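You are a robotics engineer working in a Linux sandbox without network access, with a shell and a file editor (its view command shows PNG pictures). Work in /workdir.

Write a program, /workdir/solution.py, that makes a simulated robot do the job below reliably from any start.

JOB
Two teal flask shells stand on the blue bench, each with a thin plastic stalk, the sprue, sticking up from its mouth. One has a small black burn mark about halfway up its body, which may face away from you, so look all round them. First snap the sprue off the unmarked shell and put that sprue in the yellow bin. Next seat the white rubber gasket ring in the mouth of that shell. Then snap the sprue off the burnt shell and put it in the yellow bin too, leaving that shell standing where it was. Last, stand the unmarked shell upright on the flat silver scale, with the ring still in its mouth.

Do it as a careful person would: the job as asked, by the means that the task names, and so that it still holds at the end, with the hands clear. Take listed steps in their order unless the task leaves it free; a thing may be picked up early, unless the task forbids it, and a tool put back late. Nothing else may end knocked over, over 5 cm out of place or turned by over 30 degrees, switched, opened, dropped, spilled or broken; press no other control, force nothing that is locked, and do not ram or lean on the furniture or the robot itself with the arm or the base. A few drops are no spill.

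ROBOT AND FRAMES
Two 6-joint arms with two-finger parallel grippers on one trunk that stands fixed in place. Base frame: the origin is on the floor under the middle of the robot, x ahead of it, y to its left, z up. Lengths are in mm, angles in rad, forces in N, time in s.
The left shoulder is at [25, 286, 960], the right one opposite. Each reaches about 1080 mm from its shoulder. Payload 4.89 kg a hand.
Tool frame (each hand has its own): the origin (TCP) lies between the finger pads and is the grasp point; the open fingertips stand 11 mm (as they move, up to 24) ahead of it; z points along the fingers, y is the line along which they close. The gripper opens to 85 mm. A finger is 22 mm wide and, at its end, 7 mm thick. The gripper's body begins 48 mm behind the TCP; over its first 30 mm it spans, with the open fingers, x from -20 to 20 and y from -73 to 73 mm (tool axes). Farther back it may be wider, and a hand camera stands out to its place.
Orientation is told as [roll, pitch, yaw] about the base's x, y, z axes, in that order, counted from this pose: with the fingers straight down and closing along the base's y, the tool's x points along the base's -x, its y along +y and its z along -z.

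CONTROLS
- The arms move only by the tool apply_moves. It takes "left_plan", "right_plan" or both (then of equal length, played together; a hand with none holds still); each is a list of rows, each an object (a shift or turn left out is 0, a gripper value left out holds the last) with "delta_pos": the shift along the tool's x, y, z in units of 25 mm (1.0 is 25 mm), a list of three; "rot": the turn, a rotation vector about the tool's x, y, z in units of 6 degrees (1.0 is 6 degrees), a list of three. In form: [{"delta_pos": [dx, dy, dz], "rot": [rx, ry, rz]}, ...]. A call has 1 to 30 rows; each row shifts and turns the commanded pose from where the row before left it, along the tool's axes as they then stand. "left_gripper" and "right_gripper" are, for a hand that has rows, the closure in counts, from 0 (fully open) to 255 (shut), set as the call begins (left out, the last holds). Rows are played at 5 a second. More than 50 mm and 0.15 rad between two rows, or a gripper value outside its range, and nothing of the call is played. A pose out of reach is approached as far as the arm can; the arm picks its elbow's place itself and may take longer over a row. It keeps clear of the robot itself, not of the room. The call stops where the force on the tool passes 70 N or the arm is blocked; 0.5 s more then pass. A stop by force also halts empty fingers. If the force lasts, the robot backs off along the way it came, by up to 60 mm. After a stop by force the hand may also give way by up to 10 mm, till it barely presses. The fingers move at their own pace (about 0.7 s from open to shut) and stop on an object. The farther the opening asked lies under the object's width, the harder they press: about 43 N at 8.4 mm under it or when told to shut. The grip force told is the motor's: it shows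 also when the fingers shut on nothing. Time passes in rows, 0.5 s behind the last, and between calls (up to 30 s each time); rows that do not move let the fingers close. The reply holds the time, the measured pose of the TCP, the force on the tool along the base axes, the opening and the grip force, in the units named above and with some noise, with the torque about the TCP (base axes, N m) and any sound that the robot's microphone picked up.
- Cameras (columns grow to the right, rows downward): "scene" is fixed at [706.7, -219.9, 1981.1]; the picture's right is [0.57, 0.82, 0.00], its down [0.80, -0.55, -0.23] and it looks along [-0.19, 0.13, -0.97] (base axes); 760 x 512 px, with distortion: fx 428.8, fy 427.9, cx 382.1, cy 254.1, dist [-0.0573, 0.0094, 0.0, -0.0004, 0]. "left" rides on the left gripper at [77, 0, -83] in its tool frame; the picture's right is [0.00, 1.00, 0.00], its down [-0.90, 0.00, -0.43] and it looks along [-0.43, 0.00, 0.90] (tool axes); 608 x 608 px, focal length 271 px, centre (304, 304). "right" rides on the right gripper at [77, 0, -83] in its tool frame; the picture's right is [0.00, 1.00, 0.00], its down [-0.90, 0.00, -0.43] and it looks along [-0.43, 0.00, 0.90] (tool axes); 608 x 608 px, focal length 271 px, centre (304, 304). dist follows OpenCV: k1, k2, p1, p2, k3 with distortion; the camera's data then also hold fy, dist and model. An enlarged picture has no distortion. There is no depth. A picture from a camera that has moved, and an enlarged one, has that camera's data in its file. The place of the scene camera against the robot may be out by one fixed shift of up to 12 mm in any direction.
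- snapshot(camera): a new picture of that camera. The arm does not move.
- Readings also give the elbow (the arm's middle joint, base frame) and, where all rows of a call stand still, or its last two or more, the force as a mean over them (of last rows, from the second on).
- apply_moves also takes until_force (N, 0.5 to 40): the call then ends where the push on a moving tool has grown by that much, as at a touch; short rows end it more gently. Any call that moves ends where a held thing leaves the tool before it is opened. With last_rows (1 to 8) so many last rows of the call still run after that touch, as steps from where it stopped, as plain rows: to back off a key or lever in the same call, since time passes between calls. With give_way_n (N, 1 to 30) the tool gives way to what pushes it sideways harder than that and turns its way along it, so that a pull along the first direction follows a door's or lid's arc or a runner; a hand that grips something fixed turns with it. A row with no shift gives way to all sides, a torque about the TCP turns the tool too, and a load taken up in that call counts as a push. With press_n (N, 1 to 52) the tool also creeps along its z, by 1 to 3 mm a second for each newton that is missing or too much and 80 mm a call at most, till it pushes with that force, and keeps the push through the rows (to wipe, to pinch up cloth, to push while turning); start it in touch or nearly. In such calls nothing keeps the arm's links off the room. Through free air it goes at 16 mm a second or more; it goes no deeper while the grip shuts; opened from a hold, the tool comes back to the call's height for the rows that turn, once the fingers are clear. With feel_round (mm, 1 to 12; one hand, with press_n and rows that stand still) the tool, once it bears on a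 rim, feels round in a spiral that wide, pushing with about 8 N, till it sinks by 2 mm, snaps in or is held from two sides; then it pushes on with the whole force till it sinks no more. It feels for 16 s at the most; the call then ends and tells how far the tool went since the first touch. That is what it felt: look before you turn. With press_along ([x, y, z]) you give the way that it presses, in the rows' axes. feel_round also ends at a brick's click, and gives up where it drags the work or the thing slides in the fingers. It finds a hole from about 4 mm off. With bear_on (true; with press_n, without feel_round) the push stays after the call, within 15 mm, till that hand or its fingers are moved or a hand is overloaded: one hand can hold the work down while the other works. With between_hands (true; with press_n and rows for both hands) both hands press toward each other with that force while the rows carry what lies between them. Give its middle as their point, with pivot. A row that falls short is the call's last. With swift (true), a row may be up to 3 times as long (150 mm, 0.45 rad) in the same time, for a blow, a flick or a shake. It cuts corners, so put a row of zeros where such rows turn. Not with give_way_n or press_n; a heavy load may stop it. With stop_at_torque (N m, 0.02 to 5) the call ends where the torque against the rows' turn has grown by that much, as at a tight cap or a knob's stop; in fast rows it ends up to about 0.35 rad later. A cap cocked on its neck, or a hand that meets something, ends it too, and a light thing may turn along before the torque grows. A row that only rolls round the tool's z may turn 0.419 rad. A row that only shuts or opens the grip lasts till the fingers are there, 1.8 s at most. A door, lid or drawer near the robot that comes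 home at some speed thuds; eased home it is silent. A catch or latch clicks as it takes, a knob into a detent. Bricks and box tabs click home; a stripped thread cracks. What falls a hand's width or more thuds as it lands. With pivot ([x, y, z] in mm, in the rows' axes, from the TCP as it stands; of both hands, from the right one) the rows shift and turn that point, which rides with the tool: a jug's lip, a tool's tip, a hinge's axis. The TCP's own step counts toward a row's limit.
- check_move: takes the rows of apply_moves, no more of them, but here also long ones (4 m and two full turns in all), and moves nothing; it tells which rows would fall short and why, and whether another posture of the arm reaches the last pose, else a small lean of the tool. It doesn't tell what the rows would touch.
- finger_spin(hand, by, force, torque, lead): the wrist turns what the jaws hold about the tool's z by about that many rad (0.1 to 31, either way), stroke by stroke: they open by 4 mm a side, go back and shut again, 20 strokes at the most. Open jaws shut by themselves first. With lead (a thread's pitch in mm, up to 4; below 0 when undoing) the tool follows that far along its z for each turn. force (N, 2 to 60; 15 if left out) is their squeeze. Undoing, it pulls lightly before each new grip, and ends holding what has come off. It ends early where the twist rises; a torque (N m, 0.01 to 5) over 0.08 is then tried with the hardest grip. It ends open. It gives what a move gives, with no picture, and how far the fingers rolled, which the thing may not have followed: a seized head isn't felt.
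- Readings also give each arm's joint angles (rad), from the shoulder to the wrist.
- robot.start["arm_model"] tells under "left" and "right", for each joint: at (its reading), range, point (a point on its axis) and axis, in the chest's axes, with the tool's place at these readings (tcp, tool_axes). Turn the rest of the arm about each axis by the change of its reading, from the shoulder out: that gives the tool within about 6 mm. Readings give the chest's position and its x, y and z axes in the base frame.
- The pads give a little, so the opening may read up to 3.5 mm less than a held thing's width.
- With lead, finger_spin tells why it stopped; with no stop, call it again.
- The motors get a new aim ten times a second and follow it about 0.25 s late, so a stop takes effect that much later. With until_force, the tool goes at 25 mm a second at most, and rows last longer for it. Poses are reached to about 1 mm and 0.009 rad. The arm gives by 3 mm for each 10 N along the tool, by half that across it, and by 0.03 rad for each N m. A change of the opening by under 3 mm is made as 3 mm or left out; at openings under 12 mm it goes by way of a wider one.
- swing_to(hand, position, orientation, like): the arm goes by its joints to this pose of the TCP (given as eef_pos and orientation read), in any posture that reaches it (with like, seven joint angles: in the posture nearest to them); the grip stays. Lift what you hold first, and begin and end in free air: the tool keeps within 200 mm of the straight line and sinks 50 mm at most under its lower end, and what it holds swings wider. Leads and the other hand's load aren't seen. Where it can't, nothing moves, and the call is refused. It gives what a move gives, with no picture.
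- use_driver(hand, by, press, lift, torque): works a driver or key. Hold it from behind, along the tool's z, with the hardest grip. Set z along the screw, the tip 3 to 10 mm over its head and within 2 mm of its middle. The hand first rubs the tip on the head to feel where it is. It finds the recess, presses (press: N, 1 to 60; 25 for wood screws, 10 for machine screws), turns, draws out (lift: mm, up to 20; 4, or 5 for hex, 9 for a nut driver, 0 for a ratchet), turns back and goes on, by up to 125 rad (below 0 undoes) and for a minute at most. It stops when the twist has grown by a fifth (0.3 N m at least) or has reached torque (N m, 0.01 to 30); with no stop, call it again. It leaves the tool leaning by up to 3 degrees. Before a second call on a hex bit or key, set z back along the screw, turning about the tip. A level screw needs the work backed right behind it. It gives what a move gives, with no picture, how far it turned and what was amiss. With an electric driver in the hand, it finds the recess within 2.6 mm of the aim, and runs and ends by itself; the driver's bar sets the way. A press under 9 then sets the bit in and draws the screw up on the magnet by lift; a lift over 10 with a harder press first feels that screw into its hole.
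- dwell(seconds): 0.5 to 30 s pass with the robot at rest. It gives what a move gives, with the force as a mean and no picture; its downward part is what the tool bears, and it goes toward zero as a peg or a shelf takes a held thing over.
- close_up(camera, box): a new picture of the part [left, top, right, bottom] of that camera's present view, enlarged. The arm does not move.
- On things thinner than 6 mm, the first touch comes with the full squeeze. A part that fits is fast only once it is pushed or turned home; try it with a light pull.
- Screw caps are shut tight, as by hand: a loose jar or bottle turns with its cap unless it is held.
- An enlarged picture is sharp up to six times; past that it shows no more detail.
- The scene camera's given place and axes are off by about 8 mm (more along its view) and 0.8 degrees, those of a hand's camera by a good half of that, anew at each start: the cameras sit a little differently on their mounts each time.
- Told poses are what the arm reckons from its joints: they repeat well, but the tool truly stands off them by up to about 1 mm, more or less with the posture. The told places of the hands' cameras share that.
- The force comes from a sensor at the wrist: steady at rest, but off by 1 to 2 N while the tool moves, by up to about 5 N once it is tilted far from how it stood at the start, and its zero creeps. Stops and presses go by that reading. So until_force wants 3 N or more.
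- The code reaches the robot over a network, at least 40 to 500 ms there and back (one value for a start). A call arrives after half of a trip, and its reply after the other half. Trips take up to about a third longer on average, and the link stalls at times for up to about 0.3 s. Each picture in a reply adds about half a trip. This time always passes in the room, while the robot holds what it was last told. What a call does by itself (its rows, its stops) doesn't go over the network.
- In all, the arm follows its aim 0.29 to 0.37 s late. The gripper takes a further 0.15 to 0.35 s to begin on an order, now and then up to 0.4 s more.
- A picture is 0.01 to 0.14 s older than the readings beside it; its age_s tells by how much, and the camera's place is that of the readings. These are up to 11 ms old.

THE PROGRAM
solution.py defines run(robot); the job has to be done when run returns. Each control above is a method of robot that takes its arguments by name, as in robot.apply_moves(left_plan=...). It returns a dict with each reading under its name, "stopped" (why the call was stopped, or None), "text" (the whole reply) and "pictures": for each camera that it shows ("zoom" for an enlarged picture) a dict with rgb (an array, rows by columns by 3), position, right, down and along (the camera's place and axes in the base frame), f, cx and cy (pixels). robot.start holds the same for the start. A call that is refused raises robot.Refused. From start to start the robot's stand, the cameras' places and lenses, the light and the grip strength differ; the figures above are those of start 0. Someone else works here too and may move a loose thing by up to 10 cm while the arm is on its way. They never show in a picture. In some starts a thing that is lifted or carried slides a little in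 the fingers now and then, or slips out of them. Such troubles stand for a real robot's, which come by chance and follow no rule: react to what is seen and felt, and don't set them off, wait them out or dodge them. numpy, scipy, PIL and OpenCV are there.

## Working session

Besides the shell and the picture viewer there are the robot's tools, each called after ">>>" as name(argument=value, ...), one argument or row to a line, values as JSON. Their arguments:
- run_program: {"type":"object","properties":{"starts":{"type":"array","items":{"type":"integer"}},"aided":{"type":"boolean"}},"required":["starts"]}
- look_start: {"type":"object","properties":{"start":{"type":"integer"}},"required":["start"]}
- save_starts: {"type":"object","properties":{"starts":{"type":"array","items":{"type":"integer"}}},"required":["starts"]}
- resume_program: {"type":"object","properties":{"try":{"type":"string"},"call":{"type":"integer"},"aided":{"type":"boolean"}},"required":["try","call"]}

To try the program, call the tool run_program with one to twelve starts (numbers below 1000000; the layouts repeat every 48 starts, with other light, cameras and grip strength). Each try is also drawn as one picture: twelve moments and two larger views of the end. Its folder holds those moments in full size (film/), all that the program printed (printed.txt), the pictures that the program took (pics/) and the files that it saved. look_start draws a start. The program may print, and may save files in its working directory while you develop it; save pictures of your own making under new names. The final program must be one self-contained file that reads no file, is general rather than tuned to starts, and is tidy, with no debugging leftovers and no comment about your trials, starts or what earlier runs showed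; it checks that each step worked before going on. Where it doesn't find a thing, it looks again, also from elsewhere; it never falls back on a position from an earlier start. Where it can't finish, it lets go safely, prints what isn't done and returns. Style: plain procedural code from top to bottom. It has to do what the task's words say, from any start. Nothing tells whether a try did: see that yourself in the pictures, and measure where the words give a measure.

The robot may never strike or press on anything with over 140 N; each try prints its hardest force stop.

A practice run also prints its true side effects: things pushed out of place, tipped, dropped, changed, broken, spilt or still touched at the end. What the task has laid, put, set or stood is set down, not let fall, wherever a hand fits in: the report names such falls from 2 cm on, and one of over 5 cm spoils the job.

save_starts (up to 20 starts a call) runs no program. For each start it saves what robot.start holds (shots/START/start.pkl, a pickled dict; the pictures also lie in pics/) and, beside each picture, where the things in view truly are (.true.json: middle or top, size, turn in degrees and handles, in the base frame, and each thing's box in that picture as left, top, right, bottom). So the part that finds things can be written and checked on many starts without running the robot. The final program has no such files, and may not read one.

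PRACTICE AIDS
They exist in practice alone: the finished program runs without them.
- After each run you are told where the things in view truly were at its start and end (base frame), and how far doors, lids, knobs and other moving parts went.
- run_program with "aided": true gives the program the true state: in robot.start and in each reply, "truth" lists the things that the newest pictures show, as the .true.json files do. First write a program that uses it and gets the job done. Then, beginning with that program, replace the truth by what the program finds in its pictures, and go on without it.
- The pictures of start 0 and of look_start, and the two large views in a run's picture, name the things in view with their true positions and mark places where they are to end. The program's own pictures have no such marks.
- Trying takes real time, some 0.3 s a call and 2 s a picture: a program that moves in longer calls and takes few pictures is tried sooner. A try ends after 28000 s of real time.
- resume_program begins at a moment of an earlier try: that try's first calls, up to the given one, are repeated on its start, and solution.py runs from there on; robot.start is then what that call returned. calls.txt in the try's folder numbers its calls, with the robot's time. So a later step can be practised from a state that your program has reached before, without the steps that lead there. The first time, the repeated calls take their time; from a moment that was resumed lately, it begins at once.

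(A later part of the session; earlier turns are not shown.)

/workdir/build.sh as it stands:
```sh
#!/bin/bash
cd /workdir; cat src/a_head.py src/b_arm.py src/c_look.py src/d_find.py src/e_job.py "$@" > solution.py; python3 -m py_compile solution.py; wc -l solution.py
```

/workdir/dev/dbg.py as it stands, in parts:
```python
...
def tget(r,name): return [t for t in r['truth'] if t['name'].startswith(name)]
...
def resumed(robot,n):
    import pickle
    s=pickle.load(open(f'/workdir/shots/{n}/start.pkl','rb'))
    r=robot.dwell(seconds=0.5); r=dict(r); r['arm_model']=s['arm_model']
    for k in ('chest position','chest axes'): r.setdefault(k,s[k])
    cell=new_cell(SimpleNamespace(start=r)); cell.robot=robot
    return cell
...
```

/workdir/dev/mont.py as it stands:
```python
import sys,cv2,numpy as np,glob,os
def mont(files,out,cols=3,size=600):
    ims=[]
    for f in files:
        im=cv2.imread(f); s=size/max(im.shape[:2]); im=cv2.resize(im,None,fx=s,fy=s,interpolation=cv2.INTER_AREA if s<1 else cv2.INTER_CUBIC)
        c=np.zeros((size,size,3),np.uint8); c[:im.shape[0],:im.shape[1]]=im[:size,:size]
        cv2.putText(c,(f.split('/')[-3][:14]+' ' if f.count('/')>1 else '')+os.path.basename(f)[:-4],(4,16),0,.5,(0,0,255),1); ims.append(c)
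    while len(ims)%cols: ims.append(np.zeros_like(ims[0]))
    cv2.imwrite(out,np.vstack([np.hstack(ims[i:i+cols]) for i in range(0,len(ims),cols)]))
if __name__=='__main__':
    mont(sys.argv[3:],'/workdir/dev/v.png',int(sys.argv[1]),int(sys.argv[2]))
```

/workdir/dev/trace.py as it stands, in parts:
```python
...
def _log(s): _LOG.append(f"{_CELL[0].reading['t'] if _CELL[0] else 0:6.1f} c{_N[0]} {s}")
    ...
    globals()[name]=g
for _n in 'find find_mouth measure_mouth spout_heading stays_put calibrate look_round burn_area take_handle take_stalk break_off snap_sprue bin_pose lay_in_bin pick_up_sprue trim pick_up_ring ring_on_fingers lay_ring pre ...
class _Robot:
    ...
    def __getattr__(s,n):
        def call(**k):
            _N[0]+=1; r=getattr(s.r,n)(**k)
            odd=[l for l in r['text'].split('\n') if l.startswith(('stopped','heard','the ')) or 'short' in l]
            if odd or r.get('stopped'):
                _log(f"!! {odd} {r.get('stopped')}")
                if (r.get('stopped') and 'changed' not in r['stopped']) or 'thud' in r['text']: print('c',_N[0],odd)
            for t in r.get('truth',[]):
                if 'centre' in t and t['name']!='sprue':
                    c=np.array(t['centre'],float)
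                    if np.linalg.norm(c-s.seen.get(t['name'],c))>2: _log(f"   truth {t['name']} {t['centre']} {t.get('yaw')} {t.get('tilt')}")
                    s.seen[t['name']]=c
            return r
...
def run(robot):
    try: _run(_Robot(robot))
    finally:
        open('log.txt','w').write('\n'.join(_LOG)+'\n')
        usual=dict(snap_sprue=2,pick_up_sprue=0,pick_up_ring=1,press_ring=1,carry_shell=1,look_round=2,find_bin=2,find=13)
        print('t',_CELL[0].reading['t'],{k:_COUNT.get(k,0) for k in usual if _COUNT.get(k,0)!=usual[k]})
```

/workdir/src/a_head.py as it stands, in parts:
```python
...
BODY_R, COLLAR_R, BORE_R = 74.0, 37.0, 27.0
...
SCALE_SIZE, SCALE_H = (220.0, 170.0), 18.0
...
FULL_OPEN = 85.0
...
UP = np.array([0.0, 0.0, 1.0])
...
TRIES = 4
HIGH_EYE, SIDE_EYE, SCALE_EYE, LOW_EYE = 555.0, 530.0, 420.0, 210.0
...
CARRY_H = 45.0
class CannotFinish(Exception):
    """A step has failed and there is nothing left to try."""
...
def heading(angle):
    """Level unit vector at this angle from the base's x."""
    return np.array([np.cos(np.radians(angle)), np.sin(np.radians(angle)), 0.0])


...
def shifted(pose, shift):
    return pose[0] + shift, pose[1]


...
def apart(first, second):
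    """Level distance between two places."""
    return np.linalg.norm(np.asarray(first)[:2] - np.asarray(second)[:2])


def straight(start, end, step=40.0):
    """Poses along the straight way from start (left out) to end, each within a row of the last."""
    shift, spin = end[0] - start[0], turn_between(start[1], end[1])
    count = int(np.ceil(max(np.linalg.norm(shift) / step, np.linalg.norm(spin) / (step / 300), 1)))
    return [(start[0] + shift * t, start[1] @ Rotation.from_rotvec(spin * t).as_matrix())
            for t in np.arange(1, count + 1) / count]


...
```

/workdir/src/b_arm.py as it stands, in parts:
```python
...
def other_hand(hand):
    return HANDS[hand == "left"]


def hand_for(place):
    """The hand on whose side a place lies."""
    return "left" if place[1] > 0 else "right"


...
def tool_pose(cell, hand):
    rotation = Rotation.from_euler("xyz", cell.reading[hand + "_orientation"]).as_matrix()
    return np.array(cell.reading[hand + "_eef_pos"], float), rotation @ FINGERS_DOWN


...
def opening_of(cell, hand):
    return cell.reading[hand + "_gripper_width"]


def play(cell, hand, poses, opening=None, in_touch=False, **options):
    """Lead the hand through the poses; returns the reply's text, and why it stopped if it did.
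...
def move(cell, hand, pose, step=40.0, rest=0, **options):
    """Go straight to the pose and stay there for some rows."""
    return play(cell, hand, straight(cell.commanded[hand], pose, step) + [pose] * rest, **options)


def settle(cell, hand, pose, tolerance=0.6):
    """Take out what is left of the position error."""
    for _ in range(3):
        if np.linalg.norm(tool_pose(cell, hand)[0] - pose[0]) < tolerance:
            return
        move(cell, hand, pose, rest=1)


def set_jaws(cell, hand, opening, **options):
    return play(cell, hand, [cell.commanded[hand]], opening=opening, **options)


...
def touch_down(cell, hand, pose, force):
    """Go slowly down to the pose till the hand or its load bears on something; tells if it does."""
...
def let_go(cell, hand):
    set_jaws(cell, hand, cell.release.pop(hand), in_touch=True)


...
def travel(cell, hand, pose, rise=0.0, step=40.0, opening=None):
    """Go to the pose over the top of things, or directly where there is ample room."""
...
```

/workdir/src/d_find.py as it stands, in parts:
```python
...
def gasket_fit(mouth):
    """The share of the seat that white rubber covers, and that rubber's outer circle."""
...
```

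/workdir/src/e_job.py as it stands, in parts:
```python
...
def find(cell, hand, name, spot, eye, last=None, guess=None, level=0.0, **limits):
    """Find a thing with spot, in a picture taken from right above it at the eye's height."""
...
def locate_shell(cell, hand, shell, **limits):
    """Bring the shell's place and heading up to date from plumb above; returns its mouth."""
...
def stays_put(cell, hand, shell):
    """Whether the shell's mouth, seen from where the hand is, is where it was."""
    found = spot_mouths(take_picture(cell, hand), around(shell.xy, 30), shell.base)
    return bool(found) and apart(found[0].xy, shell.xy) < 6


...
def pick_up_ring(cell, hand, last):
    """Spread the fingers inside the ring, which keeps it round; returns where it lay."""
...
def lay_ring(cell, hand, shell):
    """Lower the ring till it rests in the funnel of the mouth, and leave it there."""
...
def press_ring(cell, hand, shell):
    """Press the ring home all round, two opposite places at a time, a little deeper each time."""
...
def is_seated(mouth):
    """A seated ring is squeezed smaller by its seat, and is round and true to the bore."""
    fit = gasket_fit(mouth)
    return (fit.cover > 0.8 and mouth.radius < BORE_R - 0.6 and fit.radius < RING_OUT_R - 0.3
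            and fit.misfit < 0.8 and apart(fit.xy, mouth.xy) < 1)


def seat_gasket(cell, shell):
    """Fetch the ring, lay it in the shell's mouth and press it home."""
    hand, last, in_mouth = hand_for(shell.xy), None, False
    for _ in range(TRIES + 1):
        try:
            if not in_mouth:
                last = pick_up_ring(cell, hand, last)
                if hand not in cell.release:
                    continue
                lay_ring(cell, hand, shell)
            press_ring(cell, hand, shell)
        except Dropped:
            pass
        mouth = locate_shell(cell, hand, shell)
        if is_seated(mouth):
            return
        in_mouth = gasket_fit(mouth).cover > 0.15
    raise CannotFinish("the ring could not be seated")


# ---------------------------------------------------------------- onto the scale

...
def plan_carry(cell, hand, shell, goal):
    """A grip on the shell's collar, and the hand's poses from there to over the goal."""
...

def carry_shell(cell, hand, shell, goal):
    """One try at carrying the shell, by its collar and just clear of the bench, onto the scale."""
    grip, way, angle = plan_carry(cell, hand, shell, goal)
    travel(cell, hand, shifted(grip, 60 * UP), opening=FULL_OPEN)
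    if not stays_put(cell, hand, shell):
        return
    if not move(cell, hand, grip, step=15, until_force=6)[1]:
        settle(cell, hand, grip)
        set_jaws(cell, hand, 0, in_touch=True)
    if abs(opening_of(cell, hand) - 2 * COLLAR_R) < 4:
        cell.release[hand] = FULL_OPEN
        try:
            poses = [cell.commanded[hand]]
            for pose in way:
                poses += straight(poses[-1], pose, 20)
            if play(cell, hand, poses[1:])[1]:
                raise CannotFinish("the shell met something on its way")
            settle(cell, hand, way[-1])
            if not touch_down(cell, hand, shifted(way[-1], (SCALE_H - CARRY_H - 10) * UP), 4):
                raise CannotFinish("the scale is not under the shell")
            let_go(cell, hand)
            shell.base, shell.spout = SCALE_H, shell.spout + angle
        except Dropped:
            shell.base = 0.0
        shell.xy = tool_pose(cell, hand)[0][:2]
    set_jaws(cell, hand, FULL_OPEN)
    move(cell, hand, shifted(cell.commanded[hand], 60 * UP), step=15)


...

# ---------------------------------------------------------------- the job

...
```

```bash
cd /workdir && cut -c1-190 runs/019_start0/log.txt | grep -v -E "burn_area|find_mouth| find\(|spout_h"
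```

```text
   7.1 c4 measure_mouth(left [579.6, 147.6] 0.00) -> {xy=[579.5, 145.3] radius=26.10}
  16.6 c8 measure_mouth(left [588.1, 153.9] 0.00) -> {xy=[589.2, 154.1] radius=26.13}
  16.6 c8 calibrate(left {xy=[584.4, 149.7] base=0.00 spout=89.00 handle_seen=True has_sprue=True}) -> None
  37.4 c17 look_round(left {xy=[584.4, 149.7] base=0.00 spout=89.00 handle_seen=True has_sprue=True} 45) -> 0
  49.4 c23 measure_mouth(right [585.2, -348.8] 0.00) -> {xy=[585.8, -351.7] radius=27.49}
  58.7 c27 measure_mouth(right [583.4, -349.1] 0.00) -> {xy=[583.2, -348.7] radius=27.59}
  58.7 c27 calibrate(right {xy=[584.5, -350.2] base=0.00 spout=90.50 handle_seen=True has_sprue=True}) -> None
  79.4 c36 look_round(right {xy=[584.5, -350.2] base=0.00 spout=90.50 handle_seen=True has_sprue=True} 45) -> 57
  84.7 c38 spot_bins(pic ((750.00,0.00),(330.00,720.00))) -> ({xy=[555.8, -109.5] yaw=90.00 misfit=15.50})
  91.3 c40 spot_bins(pic ([555.8, -109.5],(335.25,335.25))) -> ({xy=[579.7, -100.5] yaw=90.00 misfit=3.50})
  91.3 c40 find_bin(left) -> None
  95.8 c42 stays_put(left {xy=[584.4, 149.7] base=0.00 spout=89.00 handle_seen=True has_sprue=True}) -> True
 103.2 c44 stays_put(left {xy=[584.4, 149.7] base=0.00 spout=89.00 handle_seen=True has_sprue=True}) -> True
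 112.7 c49 take_handle(right ([582.3, 31.7, 978.0],M)) -> True
 112.7 c50 measure_mouth(left [584.4, 149.7] 0) -> {xy=[583.9, 149.4] radius=26.90}
 119.8 c54 take_stalk(left ([583.9, 149.4, 1146.0],M)) -> True
 122.8 c57 !! ['heard: pop'] None
 126.7 c58 break_off(left [583.9, 149.4, 1063.0]) -> True
 136.1 c61 snap_sprue(left {xy=[583.9, 149.4] base=0.00 spout=89.00 handle_seen=True has_sprue=False}) -> [0.0, 0.0, 83.0]
 136.1 c61 bin_pose(left [0.0, 0.0, 83.0]) -> ([570.3, -97.4, 801.0],M)
 146.4 c64 spot_bins(pic ([579.7, -100.5],(260,260))) -> ({xy=[579.2, -98.8] yaw=90.00 misfit=2.00})
 150.2 c67 !! ["stopped in row 12 (left hand): the force on the tool changed by as much as was asked; the commanded pose now lies on the row's line, as far along as the tool got"] stopped in
 156.0 c69 touch_down(left ([570.3, -97.4, 776.0],M) 3) -> True at [569.6, -96.9, 807.2]
 159.6 c71 lay_in_bin(left [0.0, 0.0, 83.0]) -> None
 159.6 c71 trim({xy=[583.9, 149.4] base=0.00 spout=89.00 handle_seen=True has_sprue=False}) -> None
 168.2 c74 spot_rings(pic ((750.00,0.00),(330.00,720.00))) -> ({xy=[621.0, 342.0] yaw=0 score=0.51})
 173.8 c76 spot_rings(pic ([621.0, 342.0],(335.25,335.25))) -> ({xy=[650.2, 348.8] yaw=0 score=0.57})
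 184.3 c81    truth gasket ring [649.0, 350.0, 764.0] None None
 185.8 c82 ring_on_fingers(pic ([649.2, 349.9, 784.7],M)) -> True
 185.8 c82 pick_up_ring(left None) -> [649.9, 349.4]
 185.8 c83    truth gasket ring [661.0, 149.0, 1171.0] None None
 191.2 c85 measure_mouth(left [584.5, 150.0] 0.00) -> {xy=[584.1, 149.7] radius=26.99}
 191.2 c86    truth gasket ring [585.0, 150.0, 1106.0] None None
 198.8 c87    truth gasket ring [585.0, 150.0, 1089.0] None None
 201.8 c89 !! ["stopped in row 5 (left hand): the force on the tool changed by as much as was asked; the commanded pose now lies on the row's line, as far along as the tool got"] stopped in 
 201.8 c89    truth gasket ring [584.0, 150.0, 1083.0] None None
 206.2 c91 touch_down(left ([584.1, 149.7, 1092.0],M) 3) -> True at [583.9, 148.9, 1102.7]
 209.6 c93 lay_ring(left {xy=[584.1, 149.7] base=0.00 spout=89.00 handle_seen=True has_sprue=False}) -> None
 223.1 c101    truth gasket ring [585.0, 150.0, 1073.0] None None
 256.6 c118 press_ring(left {xy=[584.1, 149.7] base=0.00 spout=89.00 handle_seen=True has_sprue=False}) -> None
 259.0 c121 measure_mouth(left [583.7, 151.3] 0.00) -> {xy=[584.1, 150.2] radius=25.80}
 259.0 c121 gasket_fit({xy=[584.1, 150.2] radius=25.80}) -> {cover=1.00 xy=[584.1, 150.2] radius=30.78 misfit=0.25}
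 259.0 c121 is_seated({xy=[584.1, 150.2] radius=25.80}) -> True
 262.3 c123 spot_bins(pic ([579.7, -100.5],(335.25,335.25))) -> ({xy=[580.5, -99.0] yaw=90.00 misfit=5.00})
 262.3 c123 find_bin(left) -> None
 266.3 c125 stays_put(left {xy=[584.5, -350.2] base=0.00 spout=90.50 handle_seen=True has_sprue=True}) -> True
 272.1 c127 stays_put(left {xy=[584.5, -350.2] base=0.00 spout=90.50 handle_seen=True has_sprue=True}) -> True
 277.9 c129 take_handle(right ([585.5, -468.2, 978.0],M)) -> True
 277.9 c130 measure_mouth(left [584.5, -350.2] 0) -> {xy=[584.8, -349.6] radius=27.11}
 283.5 c133 take_stalk(left ([582.7, -341.8, 1143.5],M)) -> True
 288.0 c137 !! ['heard: pop'] None
 288.0 c137    truth flask shell with a black burn mark [585.0, -374.0, 903.0] -90.0 0
 291.8 c138 break_off(left [584.8, -349.6, 1063.0]) -> True
 300.3 c141 snap_sprue(left {xy=[584.8, -349.6] base=0.00 spout=90.50 handle_seen=True has_sprue=False}) -> [-39.6, 0.0, 70.5]
 300.3 c141 bin_pose(left [-39.6, 0.0, 70.5]) -> ([566.5, -83.4, 799.9],M)
 312.3 c144 spot_bins(pic ([580.5, -99.0],(260,260))) -> ({xy=[578.5, -98.8] yaw=90.00 misfit=2.00})
 316.2 c147 !! ["stopped in row 12 (left hand): the force on the tool changed by as much as was asked; the commanded pose now lies on the row's line, as far along as the tool got"] stopped i
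 321.9 c149 touch_down(left ([566.5, -83.4, 774.9],M) 3) -> True at [566.3, -83.7, 806.4]
 325.9 c151 lay_in_bin(left [-39.6, 0.0, 70.5]) -> None
 325.9 c151 trim({xy=[584.8, -349.6] base=0.00 spout=90.50 handle_seen=True has_sprue=False}) -> None
 341.3 c156 spot_scales(pic ([811.5, -252.0],(335.25,335.25))) -> ({xy=[838.7, -241.5] yaw=0 score=0.31})
 347.1 c159 measure_mouth(right [582.7, 150.8] 0.00) -> {xy=[584.1, 150.0] radius=25.85}
 347.1 c159 gasket_fit({xy=[584.1, 150.0] radius=25.85}) -> {cover=1.00 xy=[584.1, 149.8] radius=30.84 misfit=0.24}
 347.1 c159 plan_carry(right {xy=[584.1, 150.0] base=0.00 spout=89.00 handle_seen=True has_sprue=False} [838.7, -) -> (([584.1, 150.0, 1073.0],M),(([584.1, 150.0, 1118.0],M),([603.8, 144.9, 
 353.1 c161 stays_put(right {xy=[584.1, 150.0] base=0.00 spout=89.00 handle_seen=True has_sprue=False}) -> True
 356.8 c163    truth gasket ring [584.0, 151.0, 1077.0] None None
 358.9 c164    truth untrimmed flask shell [799.0, -94.0, 947.0] -91.0 0
 358.9 c164    truth gasket ring [801.0, -68.0, 1121.0] None None
 365.8 c165    truth untrimmed flask shell [837.0, -268.0, 947.0] -91.0 0
 365.8 c165    truth gasket ring [839.0, -242.0, 1121.0] None None
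 371.3 c168 !! ["stopped in row 12 (right hand): the force on the tool changed by as much as was asked; the commanded pose now lies on the row's line, as far along as the tool got"] stopped 
 371.3 c168    truth untrimmed flask shell [837.0, -266.0, 921.0] -91.0 0
 371.3 c168    truth gasket ring [838.0, -240.0, 1095.0] None None
 377.0 c170 touch_down(right ([838.7, -241.5, 1081.0],M) 4) -> True at [838.1, -241.3, 1091.8]
 381.6 c173 carry_shell(right {xy=[838.1, -241.3] base=18.00 spout=89.00 handle_seen=True has_sprue=False} [838.7,) -> None
 384.6 c176 measure_mouth(right [836.6, -239.8] 18.00) -> {xy=[836.9, -239.8] radius=26.57}
 384.6 c176 gasket_fit({xy=[836.9, -239.8] radius=26.57}) -> {cover=1.00 xy=[836.4, -240.3] radius=32.09 misfit=0.95}
```

View /workdir/runs/019_start0/film.png

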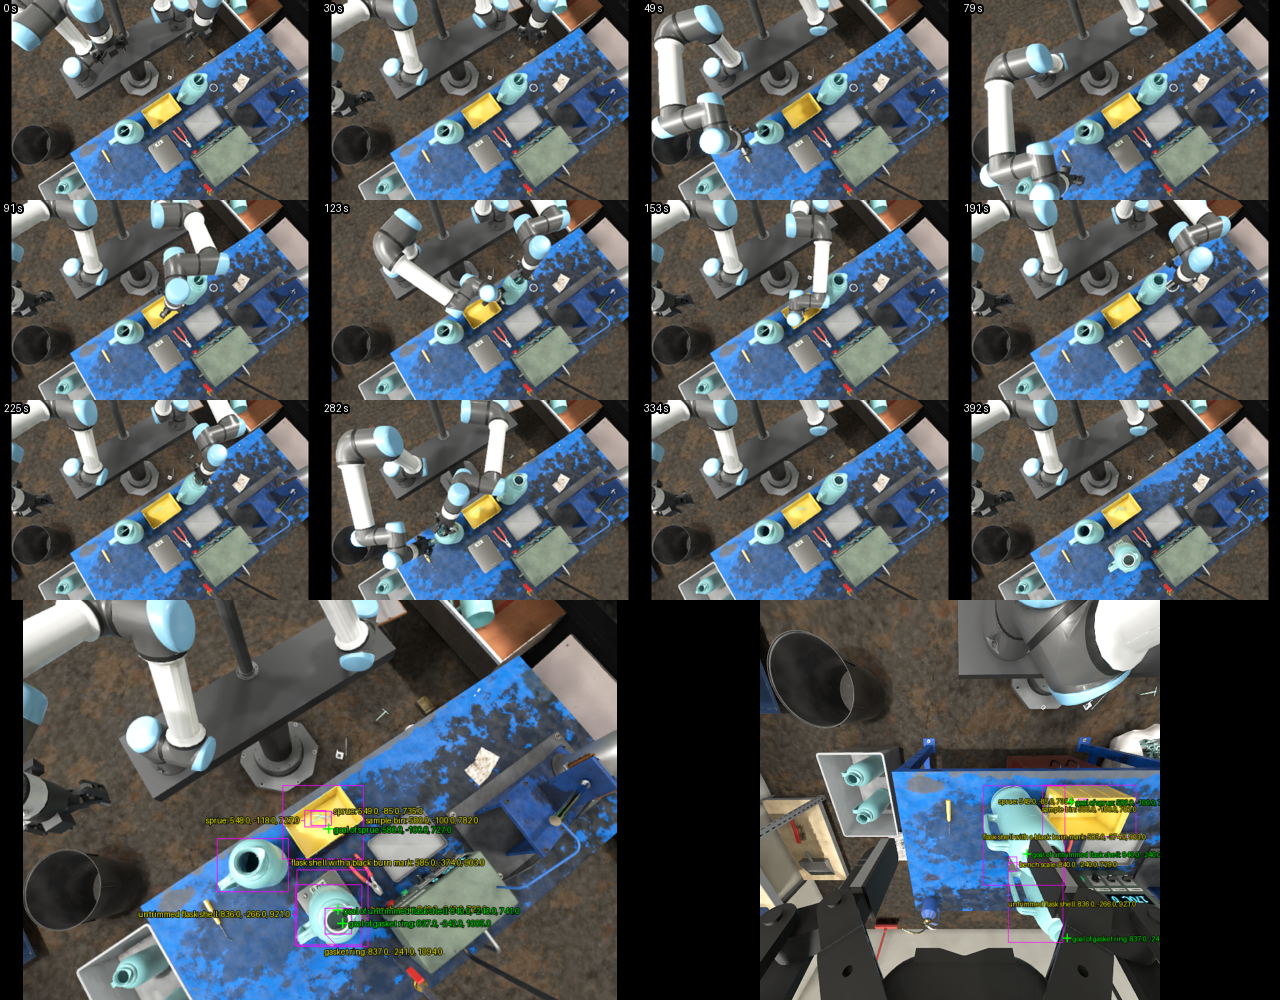

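```bash
cd /workdir && grep -hE "seated|precollar|overscale|^set" runs/018_start*/log.txt runs/018_start*/printed.txt | grep -v "^set dz" | sed "s/('sp', \[[^]]*\]),\? \?//g" | cut -c1-170 | sort -u | head -40; grep -h "^ring " runs/018_start*/printed.txt; ls runs/019_start0/pics | grep png | tail -8; sed -n '160,166p' runs/019_start0/calls.txt; python3 dev/mont.py 3 600 $(ls runs/019_start0/pics/*.png | tail -4 | sed -n '1p;2p;4p')
```

```text
overscale [('untrimme', [824.0, -207.0, 947.0], -135.0), ('gasket r', [840.0, -190.0, 1116.0], None)]
overscale [('untrimme', [825.0, -204.0, 945.0], -138.0), ('gasket r', [839.0, -190.0, 1113.0], None)]
overscale [('untrimme', [873.0, -203.0, 944.0], -139.0), ('gasket r', [889.0, -190.0, 1113.0], None)]
overscale [('untrimme', [873.0, -207.0, 947.0], -135.0), ('gasket r', [890.0, -191.0, 1115.0], None)]
overscale [('untrimme', [875.0, -157.0, 947.0], -135.0), ('gasket r', [891.0, -141.0, 1115.0], None)]
overscale [('untrimme', [877.0, -255.0, 946.0], -137.0), ('gasket r', [892.0, -240.0, 1115.0], None)]
overscale t=288.4 [('untrimme', [875.0, -157.0, 947.0], -135.0), ('gasket r', [891.0, -141.0, 1115.0], None), ]
overscale t=293.2 [('untrimme', [824.0, -207.0, 947.0], -135.0), ('gasket r', [840.0, -190.0, 1116.0], None), ]
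overscale t=305.3 [('untrimme', [873.0, -207.0, 947.0], -135.0), ('gasket r', [890.0, -191.0, 1115.0], None), ]
overscale t=337.9 [('untrimme', [877.0, -255.0, 946.0], -137.0), ('gasket r', [892.0, -240.0, 1115.0], None), ]
overscale t=340.5 [('untrimme', [825.0, -204.0, 945.0], -138.0), ('gasket r', [839.0, -190.0, 1113.0], None), ]
overscale t=358.6 [('untrimme', [873.0, -203.0, 944.0], -139.0), ('gasket r', [889.0, -190.0, 1113.0], None), ]
precollar t=275.1 []
precollar t=279.2 []
precollar t=289.1 []
precollar t=315.6 []
precollar t=316.8 []
precollar t=337.1 []
seated [('gasket r', [585.0, 200.0, 1071.0], None)]
seated [('gasket r', [634.0, 249.0, 1071.0], None)]
seated [('gasket r', [635.0, 150.0, 1072.0], None)]
seated [('gasket r', [635.0, 200.0, 1071.0], None)]
seated [('gasket r', [636.0, 200.0, 1071.0], None)]
seated t=202.2 [('gasket r', [634.0, 249.0, 1071.0], None), ]
seated t=206.3 [('gasket r', [585.0, 200.0, 1071.0], None), ]
seated t=211.4 [('gasket r', [635.0, 200.0, 1071.0], None), ]
seated t=232.9 [('gasket r', [635.0, 150.0, 1072.0], None), ]
seated t=233.8 [('gasket r', [585.0, 200.0, 1071.0], None), ]
seated t=249.4 [('gasket r', [636.0, 200.0, 1071.0], None), ]
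set [('untrimme', [824.0, -206.0, 921.0], -135.0), ('gasket r', [841.0, -189.0, 1089.0], None)]
set [('untrimme', [831.0, -201.0, 921.0], -138.0), ('gasket r', [848.0, -185.0, 1089.0], None)]
set [('untrimme', [874.0, -206.0, 921.0], -135.0), ('gasket r', [891.0, -189.0, 1089.0], None)]
set [('untrimme', [875.0, -156.0, 921.0], -135.0), ('gasket r', [892.0, -138.0, 1089.0], None)]
set [('untrimme', [877.0, -199.0, 921.0], -140.0), ('gasket r', [895.0, -184.0, 1089.0], None)]
set [('untrimme', [880.0, -252.0, 921.0], -137.0), ('gasket r', [898.0, -236.0, 1090.0], None)]
set t=294.6 [('untrimme', [875.0, -156.0, 921.0], -135.0), ('gasket r', [892.0, -138.0, 1089.0], None), ]
set t=299.6 [('untrimme', [824.0, -206.0, 921.0], -135.0), ('gasket r', [841.0, -189.0, 1089.0], None), ]
set t=312.9 [('untrimme', [874.0, -206.0, 921.0], -135.0), ('gasket r', [891.0, -189.0, 1089.0], None), ]
set t=346.3 [('untrimme', [880.0, -252.0, 921.0], -137.0), ('gasket r', [898.0, -236.0, 1090.0], None), ]
set t=347.6 [('untrimme', [831.0, -201.0, 921.0], -138.0), ('gasket r', [848.0, -185.0, 1089.0], None), ]
ring 1103.7 [1, 2, 6, 8, 6, 7] (np.float64(1071.0), 1075.0)
ring 1102.5 [3, 2, 7, 6, 6, 16] (np.float64(1071.0), 1074.0)
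ring 1102.9 [2, 9, 8, 11, 8, 8] (np.float64(1071.0), 1074.0)
ring 1102.5 [3, 4, 8, 7, 8, 6] (np.float64(1072.0), 1075.0)
ring 1102.6 [3, 5, 7, 7, 7, 7] (np.float64(1071.0), 1076.0)
ring 1102.1 [2, 4, 6, 7, 8, 6] (np.float64(1071.0), 1076.0)
175_left.png
187_scene.png
189_right.png
191_right.png
192_zoom.png
195_right.png
210_right.png
211_zoom.png
160 353.1 s apply_moves
161 353.4 s snapshot
162 356.8 s apply_moves
163 358.9 s apply_moves
164 365.8 s apply_moves
165 368.4 s apply_moves
166 369.7 s apply_moves
```

View /workdir/dev/v.png

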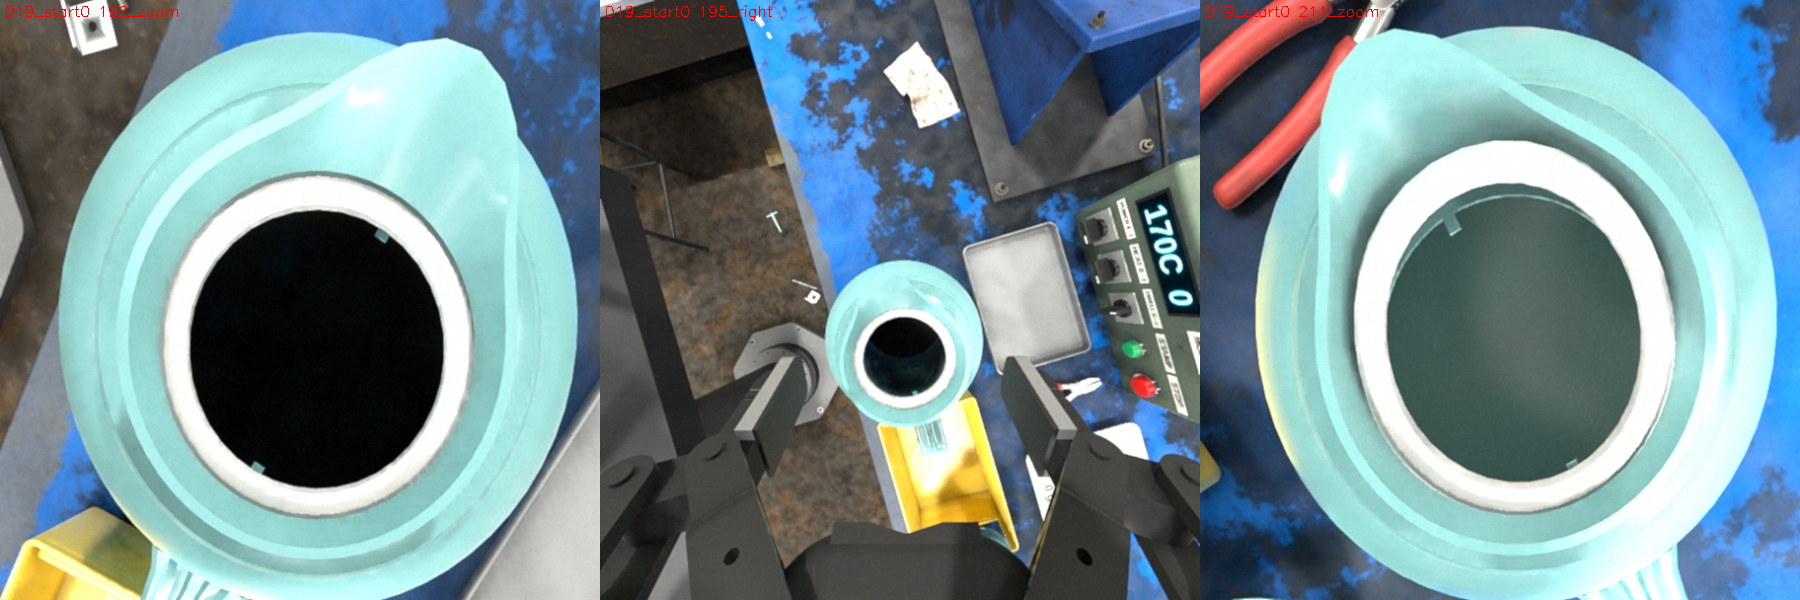

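```bash
cd /workdir && cat > dev/e14.py <<'EOF'

def run(robot):
    cell=resumed(robot,0); h='right'
    def rz(tag):
        r=robot.snapshot(camera=h); t=tget(r,'gasket r')[0]; s=tget(r,'untri')[0]
        print(tag,t['centre'],[c[2] for c in t.get('corners',[])],t['top_z'],s['centre'],s['yaw'],'w',cell.reading[h+'_gripper_width'],cell.reading[h+'_grip_force'],cell.reading[h+'_ft_force'])
    p=tool_pose(cell,h); print(p[0],cell.reading[h+'_orientation']); rz('start')
    g=(np.array([584.1,150,1073]),p[1])
    move(cell,h,g,step=15,until_force=6); rz('down')
    for w in (80,76,72,68,60,0):
        set_jaws(cell,h,w,in_touch=True); rz(w)
    set_jaws(cell,h,85); rz('open')
    set_jaws(cell,h,0,in_touch=True); rz('shut')
EOF
cat src/a_head.py src/b_arm.py src/c_look.py src/d_find.py dev/dbg.py dev/e14.py > solution.py
```

```text
(no output)
```

>>> resume_program(
  try="runs/019_start0",
  call=161,
  aided=true,
)

```text
start 0: the program ran to its end; ended at 375 s after 20 calls; force stops 0; side effects: shell is still touched; picture: runs/020_start0/film.png
truly, at the start (base frame, mm): untrimmed flask shell middle [585.0, 126.0, 903.0], turned -90.0 degrees; sprue middle [585.0, 150.0, 1102.0], turned -90.0 degrees; sample bin middle [580.0, -100.0, 782.0], turned 0.0 degrees; gasket ring middle [650.0, 350.0, 723.0]; shell top [585.0, 150.0, 1067.0], turned -90.0 degrees; flask shell with a black burn mark middle [585.0, -374.0, 903.0], turned -90.0 degrees; sprue middle [585.0, -350.0, 1102.0], turned -90.0 degrees; bench scale middle [840.0, -240.0, 729.0], turned -90.0 degrees
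truly, at the end (base frame, mm): untrimmed flask shell middle [584.0, 126.0, 903.0], turned -91.0 degrees; sprue middle [548.0, -118.0, 727.0], turned 176.0 degrees; sample bin middle [580.0, -100.0, 782.0], turned 0.0 degrees; gasket ring middle [584.0, 150.0, 1073.0]; shell top [585.0, 151.0, 1067.0], turned -91.0 degrees; flask shell with a black burn mark middle [585.0, -374.0, 903.0], turned -90.0 degrees; sprue middle [549.0, -85.0, 735.0], turned 137.0 degrees; bench scale middle [840.0, -240.0, 729.0], turned -90.0 degrees; gasket tray middle [815.0, 120.0, 731.0], turned -90.0 degrees
truly, parts that move: power switch of the foil press turns from 0 (shut) to 90 (open) degrees: 90 at the start, 90 to 90 on the way, 90 at the end; air valve of the foil press turns from 90 (shut) to 0 (open) degrees: 0 at the start, 0 to 0 on the way, 0 at the end; bench scale tare button slides from 0 (shut) to 2 (open) mm: -0 at the start, -0 to -0 on the way, -0 at the end; stamp button of the foil press slides from 0 (shut) to 6 (open) mm: -0 at the start, -0 to -0 on the way, -0 at the end; dwell switch of the foil press turns from 0 (shut) to 90 (open) degrees: 0 at the start, 0 to 0 on the way, 0 at the end; stop button of the foil press slides from 0 (shut) to 6 (open) mm: -0 at the start, -0 to -0 on the way, -0 at the end; heat switch of the foil press turns from 0 (shut) to 90 (open) degrees: 90 at the start, 90 to 90 on the way, 90 at the end
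[ 583.7  149.9 1132.4] [0.0, 0.436, -1.852]
start [584.0, 150.0, 1071.0] [1071.0, 1072.0, 1071.0, 1072.0] 1076.0 [584.0, 126.0, 903.0] -91.0 w 85.1 0.0 [-1.0, -0.8, 0.6]
down [584.0, 150.0, 1071.0] [1071.0, 1072.0, 1071.0, 1072.0] 1076.0 [584.0, 126.0, 903.0] -91.0 w 85.1 0.0 [-1.1, -0.8, 0.7]
80 [584.0, 150.0, 1071.0] [1071.0, 1072.0, 1071.0, 1072.0] 1076.0 [584.0, 126.0, 903.0] -91.0 w 80.3 0.0 [-1.0, -0.9, 0.5]
76 [584.0, 150.0, 1071.0] [1071.0, 1072.0, 1071.0, 1072.0] 1076.0 [584.0, 126.0, 903.0] -91.0 w 76.3 0.2 [-0.6, -1.2, 0.7]
72 [584.0, 150.0, 1071.0] [1071.0, 1072.0, 1072.0, 1072.0] 1076.0 [584.0, 126.0, 903.0] -91.0 w 75.2 12.4 [-0.8, -1.1, 0.6]
68 [584.0, 150.0, 1071.0] [1071.0, 1072.0, 1072.0, 1072.0] 1076.0 [584.0, 126.0, 903.0] -91.0 w 74.8 25.2 [-1.4, -0.9, 3.4]
60 [584.0, 150.0, 1071.0] [1071.0, 1072.0, 1072.0, 1072.0] 1076.0 [584.0, 126.0, 903.0] -91.0 w 73.9 40.0 [-0.8, -0.9, 3.6]
0 [584.0, 150.0, 1071.0] [1071.0, 1072.0, 1072.0, 1072.0] 1076.0 [584.0, 126.0, 903.0] -91.0 w 73.9 39.6 [-1.0, -0.8, 3.9]
open [584.0, 150.0, 1071.0] [1071.0, 1072.0, 1072.0, 1072.0] 1076.0 [584.0, 126.0, 903.0] -91.0 w 85.1 0.1 [-1.0, -0.6, 0.5]
shut [584.0, 150.0, 1073.0] [1073.0, 1073.0, 1072.0, 1071.0] 1079.0 [584.0, 126.0, 903.0] -91.0 w 73.9 40.3 [-1.8, -1.9, 1.2]
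```

```bash
cd /workdir && python3 - <<'EOF'
s=open('src/e_job.py').read()
a=s.index('def carry_shell'); b=s.index('# ---------------------------------------------------------------- the job')
s=s[:a]+'''def take_collar(cell, hand, grip):
    """Grip the collar, closing in small steps since a jolt would unseat the ring; tells if it is held."""
    if move(cell, hand, grip, step=15, until_force=6)[1]:
        return False
    settle(cell, hand, grip)
    for opening in (80, 76, 72, 66, 0):
        set_jaws(cell, hand, opening, in_touch=True)
    return abs(opening_of(cell, hand) - 2 * COLLAR_R) < 4


def carry_shell(cell, hand, shell, goal, base):
    """One try at carrying the shell just clear of the bench, and setting it down on a base this high."""
    grip, way, angle = plan_carry(cell, hand, shell, goal)
    travel(cell, hand, shifted(grip, 60 * UP), opening=FULL_OPEN)
    if stays_put(cell, hand, shell) and take_collar(cell, hand, grip):
        cell.release[hand] = FULL_OPEN
        try:
            poses = [cell.commanded[hand]]
            for pose in way:
                poses += straight(poses[-1], pose, 20)
            if play(cell, hand, poses[1:])[1]:
                raise CannotFinish("the shell met something on its way")
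            settle(cell, hand, way[-1])
            if not touch_down(cell, hand, shifted(way[-1], (base - CARRY_H - 10) * UP), 4):
                raise CannotFinish("the shell found nothing to stand on")
            let_go(cell, hand)
            shell.spout += angle
        except Dropped:
            pass
        shell.xy = tool_pose(cell, hand)[0][:2]
    set_jaws(cell, hand, FULL_OPEN)
    move(cell, hand, shifted(cell.commanded[hand], 60 * UP), step=15)


def stand_on_scale(cell, shell):
    """Stand the shell in the middle of the scale; should the ring come loose, seat it anew first."""
    hand, home, reseatings = other_hand(hand_for(heading(shell.spout))), shell.xy, 1
    scale = find(cell, hand, "scale", spot_scales, SCALE_EYE, guess=spot_plates)
    for _ in range(2 * TRIES):
        shell.base = SCALE_H if apart(shell.xy, scale.xy) < SCALE_SIZE[1] / 2 else 0.0
        seated = is_seated(locate_shell(cell, hand, shell))
        if not seated and reseatings:
            if apart(shell.xy, home) > 100:
                carry_shell(cell, hand, shell, home, 0.0)
            else:
                seat_gasket(cell, shell)
                reseatings -= 1
        elif apart(shell.xy, scale.xy) > 9:
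            carry_shell(cell, hand, shell, scale.xy, SCALE_H)
        elif seated:
            return
        else:
            raise CannotFinish("the ring has come loose")
    raise CannotFinish("the shell could not be stood on the scale")


'''+s[b:]
a=s.index('def seat_gasket'); b=s.index('# ---------------------------------------------------------------- onto')
s=s[:a]+'''def seat_gasket(cell, shell):
    """Fetch the ring, lay it in the shell's mouth and press it home."""
    hand, last = hand_for(shell.xy), None
    for _ in range(TRIES + 2):
        mouth = locate_shell(cell, hand, shell)
        if is_seated(mouth):
            return
        try:
            if gasket_fit(mouth).cover < 0.15:
                last = pick_up_ring(cell, hand, last)
                if hand not in cell.release:
                    continue
                lay_ring(cell, hand, shell)
            press_ring(cell, hand, shell)
        except Dropped:
            pass
    raise CannotFinish("the ring could not be seated")


'''+s[b:]
open('src/e_job.py','w').write(s)
s=open('dev/trace.py').read()
s=s.replace("find_bin=2,find=13","find_bin=2,find=13").replace("'find find_mouth","'take_collar find").replace("""_log(f"!! {odd} {r.get('stopped')}")""","""_log(f"!! {[o[:60] if 'changed' in o else o for o in odd]}")""")
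open('dev/trace.py','w').write(s)
EOF
./build.sh dev/trace.py
```

```text
1234 solution.py
```

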